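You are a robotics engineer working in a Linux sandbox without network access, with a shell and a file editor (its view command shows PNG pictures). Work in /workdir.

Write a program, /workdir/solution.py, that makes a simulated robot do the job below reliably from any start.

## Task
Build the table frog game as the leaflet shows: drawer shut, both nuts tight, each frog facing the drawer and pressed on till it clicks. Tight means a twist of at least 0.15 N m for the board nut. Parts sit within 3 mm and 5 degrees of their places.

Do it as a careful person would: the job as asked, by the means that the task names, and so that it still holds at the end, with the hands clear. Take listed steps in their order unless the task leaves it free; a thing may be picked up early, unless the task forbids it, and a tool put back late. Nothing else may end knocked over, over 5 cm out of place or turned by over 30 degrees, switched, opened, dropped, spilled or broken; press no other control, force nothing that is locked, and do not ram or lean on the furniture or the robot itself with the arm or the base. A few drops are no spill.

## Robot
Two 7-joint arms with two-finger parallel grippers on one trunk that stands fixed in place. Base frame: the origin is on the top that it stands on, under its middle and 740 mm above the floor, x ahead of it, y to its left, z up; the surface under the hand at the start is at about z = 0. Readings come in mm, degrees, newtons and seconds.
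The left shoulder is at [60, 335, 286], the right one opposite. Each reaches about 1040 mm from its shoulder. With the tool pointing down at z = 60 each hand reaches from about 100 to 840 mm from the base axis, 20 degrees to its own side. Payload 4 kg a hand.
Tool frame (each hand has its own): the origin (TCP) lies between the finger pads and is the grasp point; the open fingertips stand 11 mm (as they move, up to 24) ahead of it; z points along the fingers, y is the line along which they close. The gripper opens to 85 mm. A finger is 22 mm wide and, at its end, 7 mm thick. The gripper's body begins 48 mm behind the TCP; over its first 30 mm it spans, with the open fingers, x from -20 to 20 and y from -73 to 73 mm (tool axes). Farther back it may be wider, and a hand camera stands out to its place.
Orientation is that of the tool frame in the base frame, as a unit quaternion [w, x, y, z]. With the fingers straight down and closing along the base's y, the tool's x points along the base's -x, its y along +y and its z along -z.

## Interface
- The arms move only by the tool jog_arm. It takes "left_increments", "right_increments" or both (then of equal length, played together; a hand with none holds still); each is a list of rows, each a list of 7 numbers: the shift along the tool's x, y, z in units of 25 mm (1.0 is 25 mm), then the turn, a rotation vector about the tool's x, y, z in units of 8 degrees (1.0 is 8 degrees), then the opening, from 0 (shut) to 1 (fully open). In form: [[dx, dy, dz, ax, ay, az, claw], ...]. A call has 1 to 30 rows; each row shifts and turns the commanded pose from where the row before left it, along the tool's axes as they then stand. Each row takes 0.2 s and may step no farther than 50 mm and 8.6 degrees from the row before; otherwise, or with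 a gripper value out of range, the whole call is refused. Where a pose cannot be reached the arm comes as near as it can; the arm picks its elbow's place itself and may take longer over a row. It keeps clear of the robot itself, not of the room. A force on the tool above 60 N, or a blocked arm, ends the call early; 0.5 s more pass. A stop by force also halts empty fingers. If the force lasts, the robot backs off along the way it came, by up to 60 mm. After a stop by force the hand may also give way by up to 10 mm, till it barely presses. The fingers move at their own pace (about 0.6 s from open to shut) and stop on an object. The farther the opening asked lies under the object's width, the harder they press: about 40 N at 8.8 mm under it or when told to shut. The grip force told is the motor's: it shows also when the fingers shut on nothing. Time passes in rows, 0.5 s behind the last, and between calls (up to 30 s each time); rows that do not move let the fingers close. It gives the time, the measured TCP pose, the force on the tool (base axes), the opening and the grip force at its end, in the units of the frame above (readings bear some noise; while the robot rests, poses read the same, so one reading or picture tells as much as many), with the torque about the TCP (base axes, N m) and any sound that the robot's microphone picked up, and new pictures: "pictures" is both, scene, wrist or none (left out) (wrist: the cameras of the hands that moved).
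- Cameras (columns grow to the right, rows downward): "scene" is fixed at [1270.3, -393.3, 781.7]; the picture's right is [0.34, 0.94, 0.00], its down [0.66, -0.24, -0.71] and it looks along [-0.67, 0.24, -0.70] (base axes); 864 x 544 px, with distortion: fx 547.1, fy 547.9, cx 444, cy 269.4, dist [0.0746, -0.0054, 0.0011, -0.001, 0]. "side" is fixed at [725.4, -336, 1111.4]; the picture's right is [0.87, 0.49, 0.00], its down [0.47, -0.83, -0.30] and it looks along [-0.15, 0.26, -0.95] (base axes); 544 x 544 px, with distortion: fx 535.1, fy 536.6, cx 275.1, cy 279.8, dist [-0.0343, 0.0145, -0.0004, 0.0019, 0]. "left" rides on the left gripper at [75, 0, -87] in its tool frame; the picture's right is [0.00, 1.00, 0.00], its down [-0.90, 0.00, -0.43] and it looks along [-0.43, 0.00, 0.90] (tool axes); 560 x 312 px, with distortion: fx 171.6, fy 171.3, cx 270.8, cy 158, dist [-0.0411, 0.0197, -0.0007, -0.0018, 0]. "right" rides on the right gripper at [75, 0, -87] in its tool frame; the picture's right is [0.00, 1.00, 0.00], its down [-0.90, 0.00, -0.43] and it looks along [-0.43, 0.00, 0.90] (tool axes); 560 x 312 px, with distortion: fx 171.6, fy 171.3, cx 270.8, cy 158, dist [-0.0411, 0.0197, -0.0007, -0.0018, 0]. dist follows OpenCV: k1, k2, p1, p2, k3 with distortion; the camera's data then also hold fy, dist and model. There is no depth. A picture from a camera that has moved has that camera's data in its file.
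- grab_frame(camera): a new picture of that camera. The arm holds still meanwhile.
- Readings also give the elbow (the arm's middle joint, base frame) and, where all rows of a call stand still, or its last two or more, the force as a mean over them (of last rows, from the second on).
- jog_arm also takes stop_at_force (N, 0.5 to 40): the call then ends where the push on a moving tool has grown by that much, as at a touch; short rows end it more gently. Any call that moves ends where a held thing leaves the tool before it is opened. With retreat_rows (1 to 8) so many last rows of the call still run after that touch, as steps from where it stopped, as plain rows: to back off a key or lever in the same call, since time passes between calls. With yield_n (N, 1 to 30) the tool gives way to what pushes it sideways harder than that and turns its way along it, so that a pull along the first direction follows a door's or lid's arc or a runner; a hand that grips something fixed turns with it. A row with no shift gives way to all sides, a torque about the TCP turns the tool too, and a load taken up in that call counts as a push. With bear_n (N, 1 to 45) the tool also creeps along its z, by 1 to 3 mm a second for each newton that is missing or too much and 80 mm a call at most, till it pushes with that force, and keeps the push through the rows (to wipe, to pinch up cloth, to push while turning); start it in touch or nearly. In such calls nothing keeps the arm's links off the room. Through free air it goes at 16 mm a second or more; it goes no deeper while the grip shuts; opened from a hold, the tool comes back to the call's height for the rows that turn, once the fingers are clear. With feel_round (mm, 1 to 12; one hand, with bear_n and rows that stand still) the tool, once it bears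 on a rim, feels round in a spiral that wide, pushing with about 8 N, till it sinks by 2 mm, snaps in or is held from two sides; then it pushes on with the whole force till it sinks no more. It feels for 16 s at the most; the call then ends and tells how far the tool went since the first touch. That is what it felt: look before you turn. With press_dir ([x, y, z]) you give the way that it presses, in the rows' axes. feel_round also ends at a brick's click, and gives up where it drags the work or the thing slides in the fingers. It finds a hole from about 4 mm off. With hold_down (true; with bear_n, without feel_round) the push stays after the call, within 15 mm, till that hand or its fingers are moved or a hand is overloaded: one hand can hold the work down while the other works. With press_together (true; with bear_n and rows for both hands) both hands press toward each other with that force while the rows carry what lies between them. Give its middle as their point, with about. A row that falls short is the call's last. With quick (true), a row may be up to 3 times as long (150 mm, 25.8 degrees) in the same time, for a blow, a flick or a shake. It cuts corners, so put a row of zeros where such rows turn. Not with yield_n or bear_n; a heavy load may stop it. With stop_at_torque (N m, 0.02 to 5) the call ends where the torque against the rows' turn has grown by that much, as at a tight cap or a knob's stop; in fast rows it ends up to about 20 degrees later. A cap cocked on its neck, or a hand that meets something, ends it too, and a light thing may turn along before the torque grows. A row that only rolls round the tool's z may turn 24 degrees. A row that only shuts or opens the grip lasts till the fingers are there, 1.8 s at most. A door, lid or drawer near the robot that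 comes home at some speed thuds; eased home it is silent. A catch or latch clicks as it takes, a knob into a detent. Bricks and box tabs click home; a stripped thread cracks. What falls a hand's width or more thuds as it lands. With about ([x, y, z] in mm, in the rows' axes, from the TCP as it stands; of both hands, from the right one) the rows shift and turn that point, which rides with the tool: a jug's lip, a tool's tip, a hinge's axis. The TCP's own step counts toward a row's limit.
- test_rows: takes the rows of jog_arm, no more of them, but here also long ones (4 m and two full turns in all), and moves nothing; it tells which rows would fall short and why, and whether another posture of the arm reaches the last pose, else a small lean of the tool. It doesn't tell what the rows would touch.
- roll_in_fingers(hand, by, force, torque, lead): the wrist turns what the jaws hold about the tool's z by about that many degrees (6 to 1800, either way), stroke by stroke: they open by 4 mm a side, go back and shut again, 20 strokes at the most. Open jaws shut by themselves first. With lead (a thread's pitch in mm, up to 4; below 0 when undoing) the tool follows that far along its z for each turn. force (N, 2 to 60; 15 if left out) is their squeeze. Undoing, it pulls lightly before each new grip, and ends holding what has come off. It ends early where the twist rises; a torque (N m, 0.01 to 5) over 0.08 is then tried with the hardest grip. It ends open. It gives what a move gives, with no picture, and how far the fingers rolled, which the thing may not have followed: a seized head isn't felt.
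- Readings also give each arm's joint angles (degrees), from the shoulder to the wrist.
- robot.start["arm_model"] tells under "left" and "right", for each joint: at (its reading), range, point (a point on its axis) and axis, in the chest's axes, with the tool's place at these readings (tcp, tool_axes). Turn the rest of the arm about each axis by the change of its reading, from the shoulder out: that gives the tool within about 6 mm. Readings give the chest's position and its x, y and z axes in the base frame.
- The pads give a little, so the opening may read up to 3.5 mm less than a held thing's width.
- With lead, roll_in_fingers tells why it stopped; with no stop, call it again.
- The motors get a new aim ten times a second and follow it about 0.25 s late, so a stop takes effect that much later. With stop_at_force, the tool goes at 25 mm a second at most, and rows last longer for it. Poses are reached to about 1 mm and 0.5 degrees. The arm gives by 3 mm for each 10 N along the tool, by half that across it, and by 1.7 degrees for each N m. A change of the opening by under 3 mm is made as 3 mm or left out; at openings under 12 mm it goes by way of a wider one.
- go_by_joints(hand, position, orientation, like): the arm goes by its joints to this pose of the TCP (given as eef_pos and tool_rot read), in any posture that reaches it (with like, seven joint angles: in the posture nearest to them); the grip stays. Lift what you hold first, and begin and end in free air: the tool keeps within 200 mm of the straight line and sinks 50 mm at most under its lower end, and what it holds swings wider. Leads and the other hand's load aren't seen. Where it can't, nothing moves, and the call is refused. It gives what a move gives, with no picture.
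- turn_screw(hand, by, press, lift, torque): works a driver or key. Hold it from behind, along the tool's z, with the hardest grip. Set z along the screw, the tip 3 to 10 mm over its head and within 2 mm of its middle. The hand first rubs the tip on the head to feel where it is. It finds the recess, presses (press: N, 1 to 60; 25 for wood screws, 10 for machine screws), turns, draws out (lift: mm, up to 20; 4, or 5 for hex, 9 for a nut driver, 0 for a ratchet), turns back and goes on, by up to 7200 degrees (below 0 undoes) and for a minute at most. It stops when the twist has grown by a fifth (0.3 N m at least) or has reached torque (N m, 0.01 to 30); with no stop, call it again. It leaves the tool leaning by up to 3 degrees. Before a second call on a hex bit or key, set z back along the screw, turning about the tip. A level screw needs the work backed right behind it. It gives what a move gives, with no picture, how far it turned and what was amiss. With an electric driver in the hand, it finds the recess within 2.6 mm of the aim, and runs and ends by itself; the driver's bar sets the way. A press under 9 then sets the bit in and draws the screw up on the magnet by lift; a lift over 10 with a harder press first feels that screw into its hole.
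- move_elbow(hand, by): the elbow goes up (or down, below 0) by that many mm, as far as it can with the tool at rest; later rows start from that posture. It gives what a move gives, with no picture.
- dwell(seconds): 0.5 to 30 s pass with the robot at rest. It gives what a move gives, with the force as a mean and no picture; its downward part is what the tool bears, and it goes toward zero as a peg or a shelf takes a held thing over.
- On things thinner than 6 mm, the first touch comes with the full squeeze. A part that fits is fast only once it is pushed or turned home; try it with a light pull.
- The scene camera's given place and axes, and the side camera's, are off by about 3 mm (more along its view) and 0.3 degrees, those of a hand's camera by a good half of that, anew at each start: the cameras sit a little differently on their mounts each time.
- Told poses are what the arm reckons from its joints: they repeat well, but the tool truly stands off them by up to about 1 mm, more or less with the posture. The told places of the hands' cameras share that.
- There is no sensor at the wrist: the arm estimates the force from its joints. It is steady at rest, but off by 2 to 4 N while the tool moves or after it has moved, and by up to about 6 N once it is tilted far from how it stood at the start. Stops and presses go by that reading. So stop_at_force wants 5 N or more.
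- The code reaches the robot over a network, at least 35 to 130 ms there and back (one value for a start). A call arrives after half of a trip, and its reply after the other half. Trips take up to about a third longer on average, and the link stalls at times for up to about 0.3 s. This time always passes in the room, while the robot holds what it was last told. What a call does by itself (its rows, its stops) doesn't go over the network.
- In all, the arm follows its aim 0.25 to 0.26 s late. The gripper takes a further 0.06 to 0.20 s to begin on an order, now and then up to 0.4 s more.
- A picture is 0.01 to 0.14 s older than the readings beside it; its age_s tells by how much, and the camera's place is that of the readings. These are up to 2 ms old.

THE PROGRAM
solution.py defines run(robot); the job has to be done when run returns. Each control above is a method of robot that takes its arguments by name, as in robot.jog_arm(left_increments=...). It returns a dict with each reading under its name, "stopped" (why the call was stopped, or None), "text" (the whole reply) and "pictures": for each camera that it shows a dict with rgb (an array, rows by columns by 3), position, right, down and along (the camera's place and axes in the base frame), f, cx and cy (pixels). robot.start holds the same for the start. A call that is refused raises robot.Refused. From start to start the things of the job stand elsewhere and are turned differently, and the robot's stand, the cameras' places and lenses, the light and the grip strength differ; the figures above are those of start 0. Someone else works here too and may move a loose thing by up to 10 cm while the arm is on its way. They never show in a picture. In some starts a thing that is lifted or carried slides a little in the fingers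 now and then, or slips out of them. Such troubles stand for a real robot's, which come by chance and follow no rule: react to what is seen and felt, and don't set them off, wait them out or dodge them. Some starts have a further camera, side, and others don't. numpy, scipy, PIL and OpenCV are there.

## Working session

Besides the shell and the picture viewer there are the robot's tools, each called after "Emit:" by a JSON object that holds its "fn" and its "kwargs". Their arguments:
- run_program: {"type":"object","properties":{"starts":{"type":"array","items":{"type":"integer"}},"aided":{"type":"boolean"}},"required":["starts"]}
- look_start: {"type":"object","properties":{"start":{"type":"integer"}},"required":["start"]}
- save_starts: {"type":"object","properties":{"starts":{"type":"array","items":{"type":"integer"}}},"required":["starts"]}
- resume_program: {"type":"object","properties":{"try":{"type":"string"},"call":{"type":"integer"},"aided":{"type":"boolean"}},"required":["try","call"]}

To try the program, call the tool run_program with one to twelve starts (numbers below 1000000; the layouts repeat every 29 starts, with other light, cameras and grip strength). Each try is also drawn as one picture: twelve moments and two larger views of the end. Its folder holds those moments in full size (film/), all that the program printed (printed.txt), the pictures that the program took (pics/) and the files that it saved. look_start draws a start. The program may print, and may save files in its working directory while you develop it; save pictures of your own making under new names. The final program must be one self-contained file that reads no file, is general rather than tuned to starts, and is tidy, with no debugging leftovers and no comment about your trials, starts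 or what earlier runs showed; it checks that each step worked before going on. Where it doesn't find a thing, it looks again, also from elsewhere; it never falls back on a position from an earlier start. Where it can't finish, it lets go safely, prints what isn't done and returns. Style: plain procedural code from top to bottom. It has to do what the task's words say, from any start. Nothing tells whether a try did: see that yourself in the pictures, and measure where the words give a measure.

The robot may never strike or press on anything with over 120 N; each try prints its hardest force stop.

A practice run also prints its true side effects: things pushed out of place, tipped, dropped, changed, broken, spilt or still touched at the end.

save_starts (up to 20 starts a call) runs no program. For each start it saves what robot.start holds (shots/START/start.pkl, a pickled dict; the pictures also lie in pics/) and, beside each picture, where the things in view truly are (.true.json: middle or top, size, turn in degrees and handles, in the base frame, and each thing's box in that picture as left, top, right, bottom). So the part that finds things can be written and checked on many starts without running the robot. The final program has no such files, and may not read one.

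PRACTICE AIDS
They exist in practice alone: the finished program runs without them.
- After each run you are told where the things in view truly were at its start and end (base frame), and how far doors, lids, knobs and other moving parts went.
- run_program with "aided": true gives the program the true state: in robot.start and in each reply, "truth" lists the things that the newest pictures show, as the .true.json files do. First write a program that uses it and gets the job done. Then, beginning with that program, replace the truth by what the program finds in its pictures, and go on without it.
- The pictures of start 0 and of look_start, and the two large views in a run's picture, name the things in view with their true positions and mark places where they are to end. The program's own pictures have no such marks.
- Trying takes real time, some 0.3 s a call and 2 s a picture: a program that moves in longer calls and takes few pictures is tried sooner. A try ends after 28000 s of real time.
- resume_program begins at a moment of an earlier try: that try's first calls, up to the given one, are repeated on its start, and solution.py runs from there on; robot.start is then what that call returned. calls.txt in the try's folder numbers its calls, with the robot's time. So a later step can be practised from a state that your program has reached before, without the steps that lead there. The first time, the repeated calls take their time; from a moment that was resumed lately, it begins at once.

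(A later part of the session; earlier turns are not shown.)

```bash
cd /workdir && cmp solution.py bak/clean/034.py && echo same && cat > /tmp/v34.py <<'E'
import numpy as np
# cabinet, drawer, dividers, backboard, board, wheel, nuts, big frog, small frogs: x y z yaw, from the run's reply
D={
68:dict(c=(450,-51,40,27),dr=[(462,-74,30,27)],dv=[(431,-71,32,117),(477,-47,32,117)],bb=[(421,5,126,27)],bo=[(456,-62,81,27)],w=[(468,-86,91,27)],n=[(548,-48,76,0),(391,-128,76,0)],B=[(442,-35,98,27)],s=[(495,-7,92,26),(388,-61,92,28)]),
69:dict(c=(376,-102,40,165),dr=[(383,-77,30,165)],dv=[(403,-100,32,-105),(354,-86,32,-105)],bb=[(359,-162,126,164)],bo=[(379,-89,81,165)],w=[(386,-63,91,165)],n=[(302,-38,76,0),(472,-85,76,0)],B=[(371,-119,98,164)],s=[(313,-104,92,164),(429,-135,92,165)]),
70:dict(c=(477,-51,40,-30),dr=[(463,-73,30,-30)],dv=[(449,-45,32,60),(494,-71,32,60)],bb=[(508,4,126,-29)],bo=[(471,-61,81,-30)],w=[(457,-85,91,151)],n=[(379,-43,76,0),(532,-131,77,0)],B=[(486,-34,98,-30)],s=[(539,-63,92,-32),(435,-4,92,-30)]),
71:dict(c=(525,-50,40,0),dr=[(525,-76,30,0)],dv=[(499,-59,32,89),(551,-59,32,90)],bb=[(525,13,126,0)],bo=[(526,-62,81,0)],w=[(526,-90,91,179)],n=[(437,-92,76,0),(613,-93,76,0)],B=[(526,-31,98,-1)],s=[(466,-30,92,-1),(586,-31,92,0)]),
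72:dict(c=(400,75,40,0),dr=[(400,48,30,0)],dv=[(374,66,32,90),(426,65,32,90)],bb=[(400,138,126,0)],bo=[(400,62,81,0)],w=[(400,34,91,180)],n=[(312,33,76,0),(488,33,76,0)],B=[(400,93,98,-1)],s=[(460,93,92,0),(340,94,92,1)]),
73:dict(c=(462,-198,40,64),dr=[(486,-209,30,63)],dv=[(459,-225,32,153),(483,-178,32,153)],bb=[(406,-170,126,64)],bo=[(473,-203,81,64)],w=[(498,-215,91,-116)],n=[(461,-296,76,0),(539,-138,76,0)],B=[(445,-189,98,63)],s=[(471,-135,92,62),(418,-243,92,65)]),
74:dict(c=(458,-10,40,0),dr=[(458,-36,30,0)],dv=[(432,-19,32,90),(484,-19,32,90)],bb=[(458,53,126,0)],bo=[(458,-22,81,0)],w=[(457,-50,91,-180)],n=[(370,-52,76,0),(546,-53,77,0)],B=[(458,9,98,-2)],s=[(398,10,92,3),(518,9,92,-1)]),
75:dict(c=(525,52,40,106),dr=[(551,59,30,105)],dv=[(542,30,32,-165)],bb=[(465,35,126,106)],bo=[(538,56,81,106)],w=[(564,63,91,-74)],n=[(542,148,77,0),(589,-22,76,0)],B=[(508,48,98,106)],s=[(524,-10,92,106),(491,105,92,106)]),
76:dict(c=(425,99,40,90),dr=[(452,100,30,91)],dv=[(435,74,32,-179),(435,126,32,-179)],bb=[(362,98,126,90)],bo=[(438,100,81,90)],w=[(466,100,91,-90)],n=[(468,12,76,0),(467,188,76,0)],B=[(408,100,98,90)],s=[(407,160,92,89),(407,40,92,91)]),
77:dict(c=(475,-175,40,-44),dr=[(456,-194,30,-44)],dv=[(450,-163,32,46),(487,-199,32,46)],bb=[(518,-130,126,-44)],bo=[(466,-184,81,-44)],w=[(446,-204,91,136)],n=[(508,-267,77,0),(382,-144,76,0)],B=[(487,-161,98,-44)],s=[(530,-203,92,-44),(444,-119,92,-44)]),
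78:dict(c=(416,-17,40,13),dr=[(422,-42,30,14)],dv=[(392,-32,32,103),(443,-19,32,103)],bb=[(401,45,126,13)],bo=[(419,-28,81,14)],w=[(426,-55,91,-166)],n=[(512,-37,76,0),(341,-78,77,0)],B=[(412,2,98,14)],s=[(354,-12,92,13),(470,16,92,14)]),
79:dict(c=(301,-148,40,46),dr=[(320,-165,30,46)],dv=[(289,-172,32,136),(325,-135,32,136)],bb=[(256,-104,126,46)],bo=[(310,-156,81,46)],w=[(329,-175,91,-134)],n=[(270,-240,76,0),(392,-114,76,0)],B=[(288,-135,98,46)],s=[(246,-177,92,47),(329,-91,92,46)])}
N=dict(dr=(0,-25,31,0,360),dv=(26,-8,32,90,180),bb=(0,63,126,0,360),bo=(0,-12.5,81,0,360),w=(0,-40,91,0,180),n=(88,-42,76.5,0,0),B=(0,18.3,98,0,360),s=(60,18.8,92,0,360))
for s,d in D.items():
    c=d['c']; a=np.radians(c[3]); R=np.array([[np.cos(a),np.sin(a)],[-np.sin(a),np.cos(a)]]); far=[]; ang=[]
    for k,(x,y,z,yaw,sym) in N.items():
        for p in d[k]:
            q=R@(np.array(p[:2])-c[:2]); far.append((round(float(np.linalg.norm([abs(q[0])-x,q[1]-y,p[2]-z])),1),k))
            if sym: ang.append((abs((p[3]-c[3]-yaw+sym/2)%sym-sym/2),k))
    print(s,len(far),'parts; worst',max(far),max(ang))
E
python3 /tmp/v34.py; ls runs/034_start75/film; ls runs/034_start75/pics | grep png | sed -n '50,85p' | tr '\n' ' '
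```

```text
same
68 11 parts; worst (1.4, 'dr') (1.0, 's')
69 11 parts; worst (1.9, 'dv') (1.0, 's')
70 11 parts; worst (1.8, 's') (2.0, 's')
71 11 parts; worst (1.6, 's') (1.0, 'w')
72 11 parts; worst (2.2, 'dr') (1.0, 's')
73 11 parts; worst (2.4, 'dv') (2.0, 's')
74 11 parts; worst (1.4, 'dr') (3.0, 's')
75 10 parts; worst (2.3, 'dv') (1.0, 'dv')
76 11 parts; worst (2.4, 'dr') (1.0, 's')
77 11 parts; worst (2.2, 'dr') (0.0, 'w')
78 11 parts; worst (1.5, 'n') (1.0, 'w')
79 11 parts; worst (1.5, 'dr') (1.0, 's')
00_0s.png
01_63s.png
02_116s.png
03_222s.png
04_317s.png
05_496s.png
06_704s.png
07_1084s.png
08_1271s.png
09_1599s.png
10_1871s.png
11_2239s.png
169_right.png 172_left.png 173_right.png 175_left.png 176_right.png 180_left.png 181_right.png 192_left.png 194_left.png 200_right.png 207_right.png 214_right.png 215_left.png 217_right.png 218_left.png 222_right.png 223_left.png 226_right.png 227_left.png 234_right.png 241_right.png 248_right.png 249_left.png 251_right.png 252_left.png 255_right.png 256_left.png 259_right.png 260_left.png 269_left.png 276_left.png 280_left.png 283_left.png 286_left.png 289_left.png 293_left.png 
```

View /workdir/runs/034_start75/film.png

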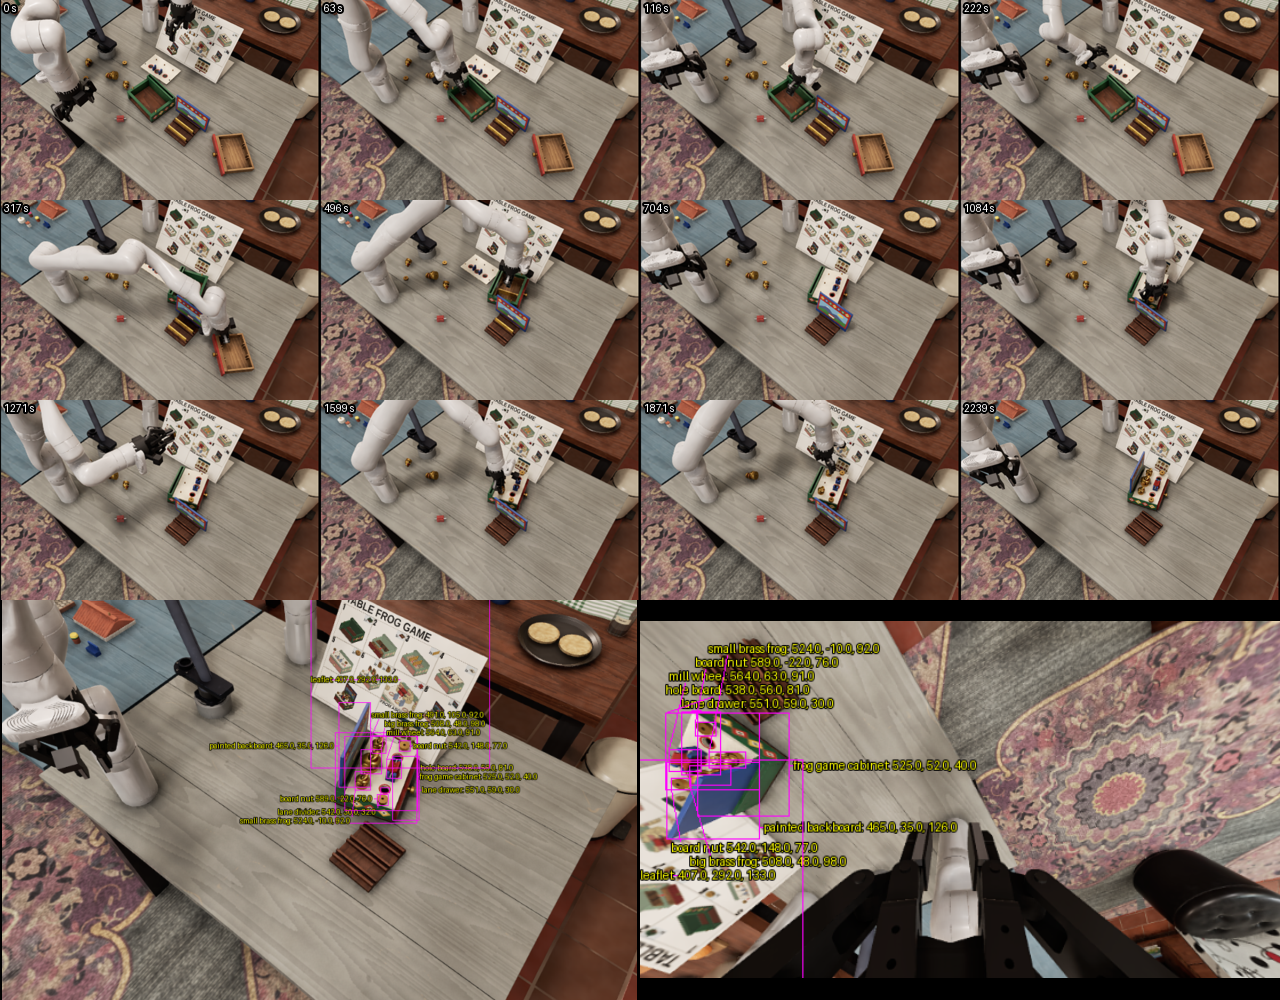

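```bash
cd /workdir && cmp solution.py bak/clean/034.py && echo same && python3 -m py_compile solution.py && echo compiles && wc -l solution.py && grep -nE "open\(|truth|pickle|imwrite|\.save\(|np\.load" solution.py | head; ls; ls tries 2>/dev/null | tail -20; sed -n 1,40p tools/mont.py
```

```text
same
compiles
2489 solution.py
__pycache__
bak
dev
pics
runs
shots
solution.py
start0
tools
v
import sys, cv2, numpy as np
def mont(files, cols, scale=1.0, out='v/m.png', labels=None, crop=None):
    ims=[]
    for i,f in enumerate(files):
        im=cv2.imread(f) if isinstance(f,str) else f
        if crop: im=im[crop[1]:crop[3],crop[0]:crop[2]]
        im=cv2.resize(im,None,fx=scale,fy=scale,interpolation=cv2.INTER_CUBIC if scale>1 else cv2.INTER_AREA)
        im=np.ascontiguousarray(im)
        if labels: cv2.putText(im,str(labels[i]),(4,16),0,0.55,(0,255,255),2)
        ims.append(im)
    h=max(i.shape[0] for i in ims); w=max(i.shape[1] for i in ims)
    rows=(len(ims)+cols-1)//cols
    M=np.zeros((rows*h,cols*w,3),np.uint8)
    for k,i in enumerate(ims): M[k//cols*h:k//cols*h+i.shape[0],k%cols*w:k%cols*w+i.shape[1]]=i
    cv2.imwrite(out,M)
if __name__=='__main__':
    mont(sys.argv[4:],int(sys.argv[2]),float(sys.argv[3]),sys.argv[1],labels=[f.split('/')[-1][:-4] for f in sys.argv[4:]])
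```

```bash
cd /workdir && ls runs | tail -15; d=$(ls -d runs/*034*75* runs/034/*75* 2>/dev/null | head -1); echo $d; ls $d; ls $d/pics | sed -n '1,5p'; ls $d/pics | grep png | awk -F_ '$1>=244 && $1<=266'; cat $d/printed.txt | head -80
```

```text
033_start55
033_start58
033_start60
034_start68
034_start69
034_start70
034_start71
034_start72
034_start73
034_start74
034_start75
034_start76
034_start77
034_start78
034_start79
runs/034_start75
calls.txt
film
film.png
pics
printed.txt
solution.py
000_left.json
000_left.png
000_right.json
000_right.png
000_scene.json
248_right.png
249_left.png
251_right.png
252_left.png
255_right.png
256_left.png
259_right.png
260_left.png
the nut 1 slipped out of the fingers
the nut 1 slipped out of the fingers
the nut 2 slipped out of the fingers
the small frog 2 slipped out of the fingers
the big frog has moved
the big frog has moved
the backboard lies otherwise than it seemed
The game is built.
```

```bash
cd /workdir && d=runs/034_start75/pics && python3 tools/mont.py v/div75.png 2 1.4 $d/248_right.png $d/249_left.png $d/251_right.png $d/252_left.png $d/255_right.png $d/256_left.png $d/259_right.png $d/260_left.png; for s in runs/034_start*; do echo "== $s"; cat $s/printed.txt; done
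```

```text
== runs/034_start68
the big frog has moved
the big frog has moved
the backboard lies otherwise than it seemed
The game is built.
== runs/034_start69
the nut 1 slipped out of the fingers
the small frog 1 slipped out of the fingers
the fingers didn't get hold of the wheel
the backboard lies otherwise than it seemed
The game is built.
== runs/034_start70
the backboard lies otherwise than it seemed
The game is built.
== runs/034_start71
the small frog 2 slipped out of the fingers
the backboard lies otherwise than it seemed
The game is built.
== runs/034_start72
the drawer has moved
the drawer has moved
the small frog 1 isn't where it was
the small frog 1 isn't where it was
the small frog 2 has moved
the small frog 2 has moved
the big frog slipped out of the fingers
the big frog slipped out of the fingers
the big frog isn't where it was
the backboard lies otherwise than it seemed
The game is built.
== runs/034_start73
the board has moved
the backboard lies otherwise than it seemed
The game is built.
== runs/034_start74
the fingers didn't get hold of the nut 1
the small frog 2 isn't where it was
the backboard lies otherwise than it seemed
The game is built.
== runs/034_start75
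the nut 1 slipped out of the fingers
the nut 1 slipped out of the fingers
the nut 2 slipped out of the fingers
the small frog 2 slipped out of the fingers
the big frog has moved
the big frog has moved
the backboard lies otherwise than it seemed
The game is built.
== runs/034_start76
the divider 1 slipped out of the fingers
the divider 1 slipped out of the fingers
the small frog 2 slipped out of the fingers
the backboard lies otherwise than it seemed
The game is built.
== runs/034_start77
the cabinet slipped out of the fingers
the backboard lies otherwise than it seemed
The game is built.
== runs/034_start78
the board has moved
the board slipped out of the fingers
the small frog 1 slipped out of the fingers
the small frog 1 slipped out of the fingers
the small frog 1 has moved
the small frog 2 slipped out of the fingers
the small frog 2 slipped out of the fingers
the small frog 2 slipped out of the fingers
the backboard lies otherwise than it seemed
The game is built.
== runs/034_start79
the small frog 1 has moved
the small frog 1 lies otherwise than it seemed
the backboard lies otherwise than it seemed
The game is built.
```

View /workdir/v/div75.png

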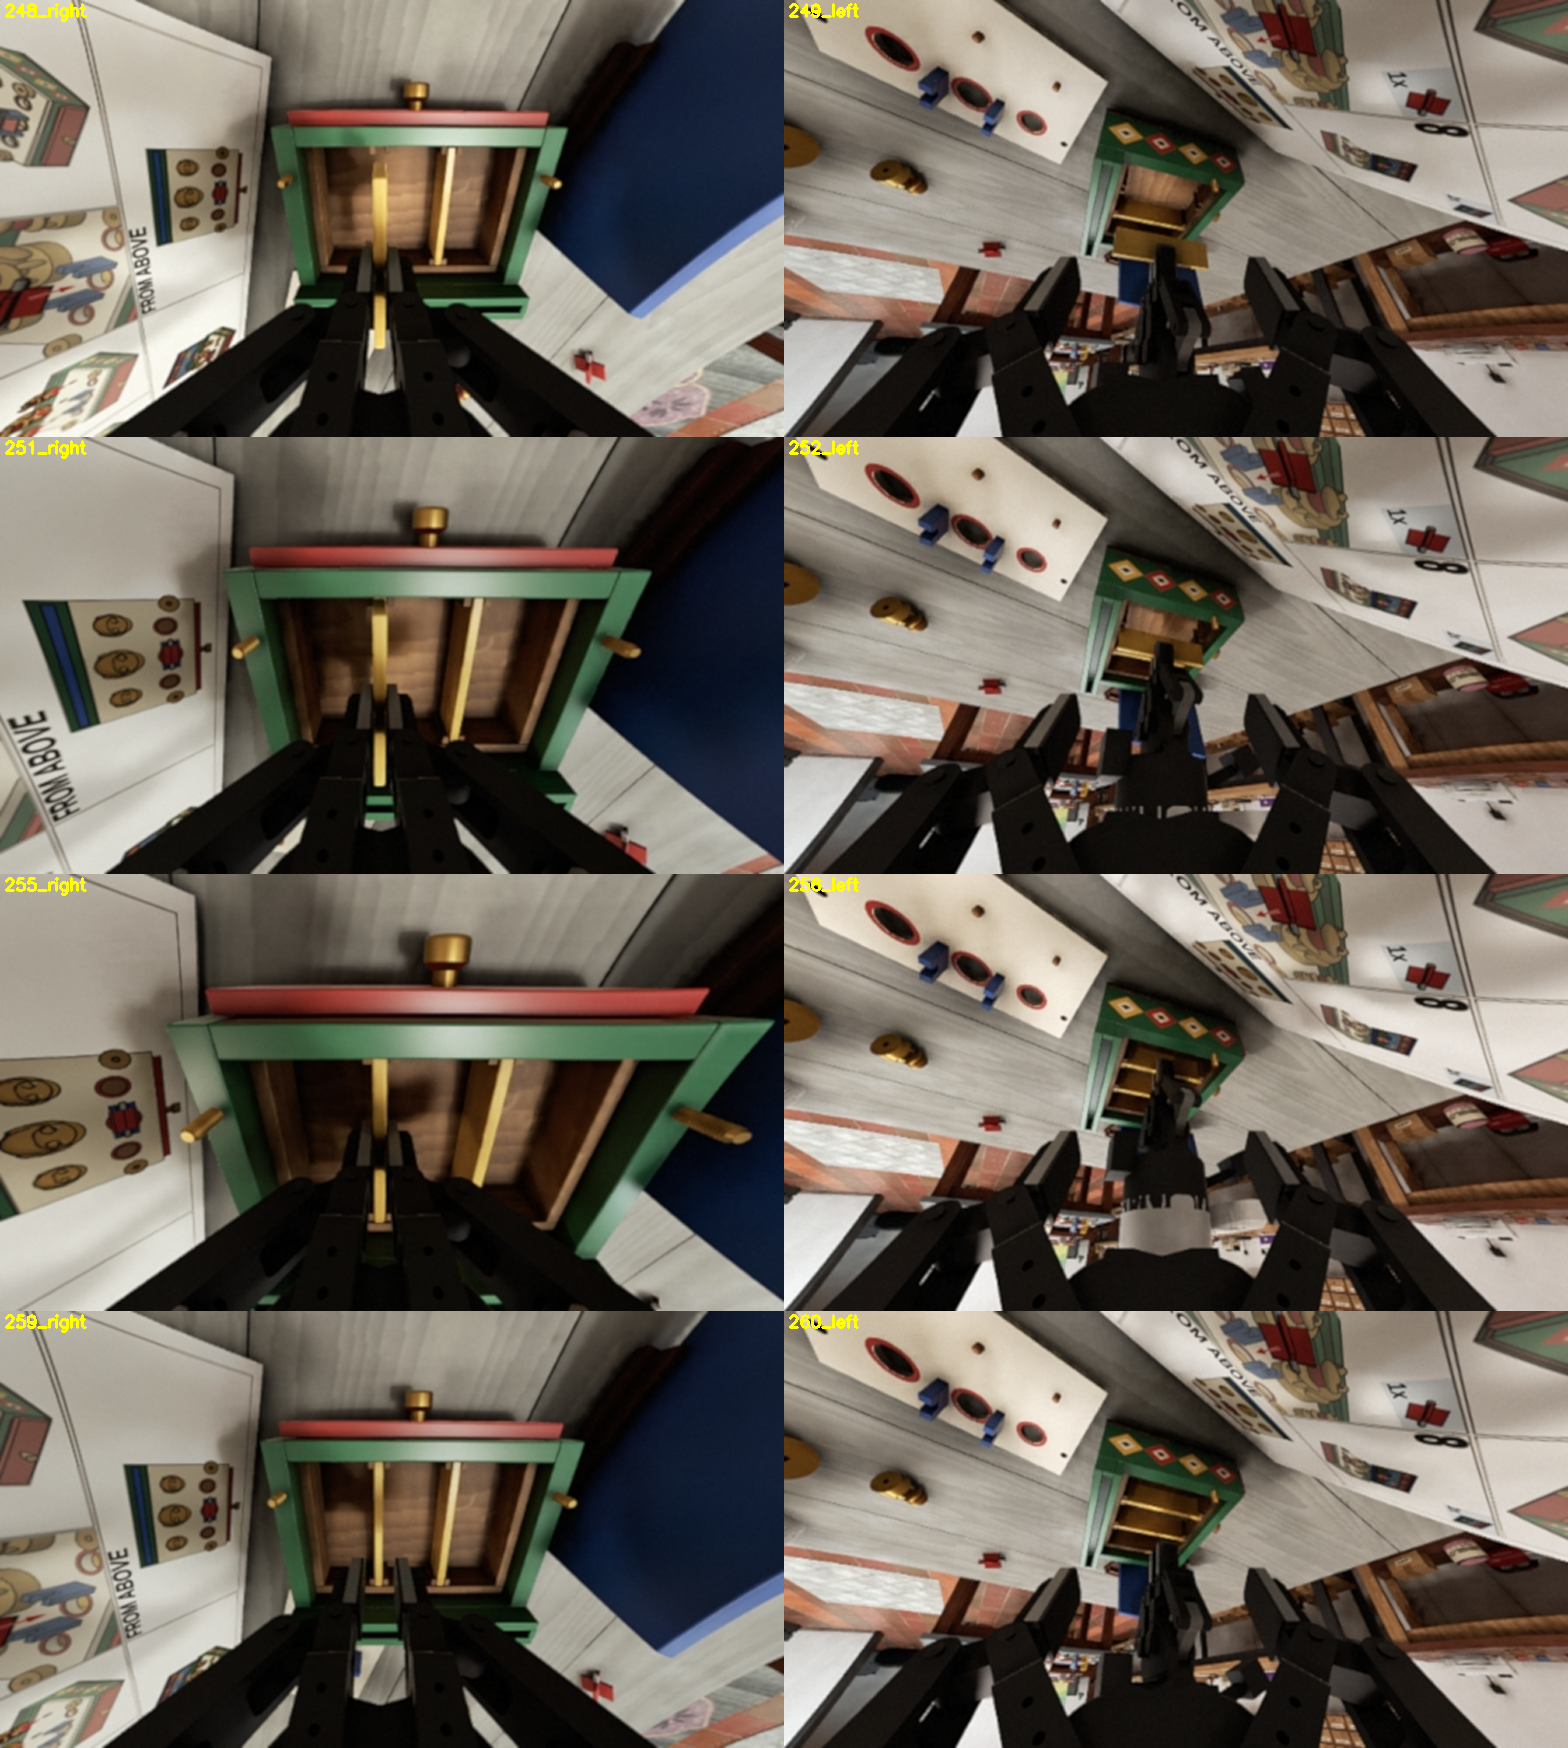

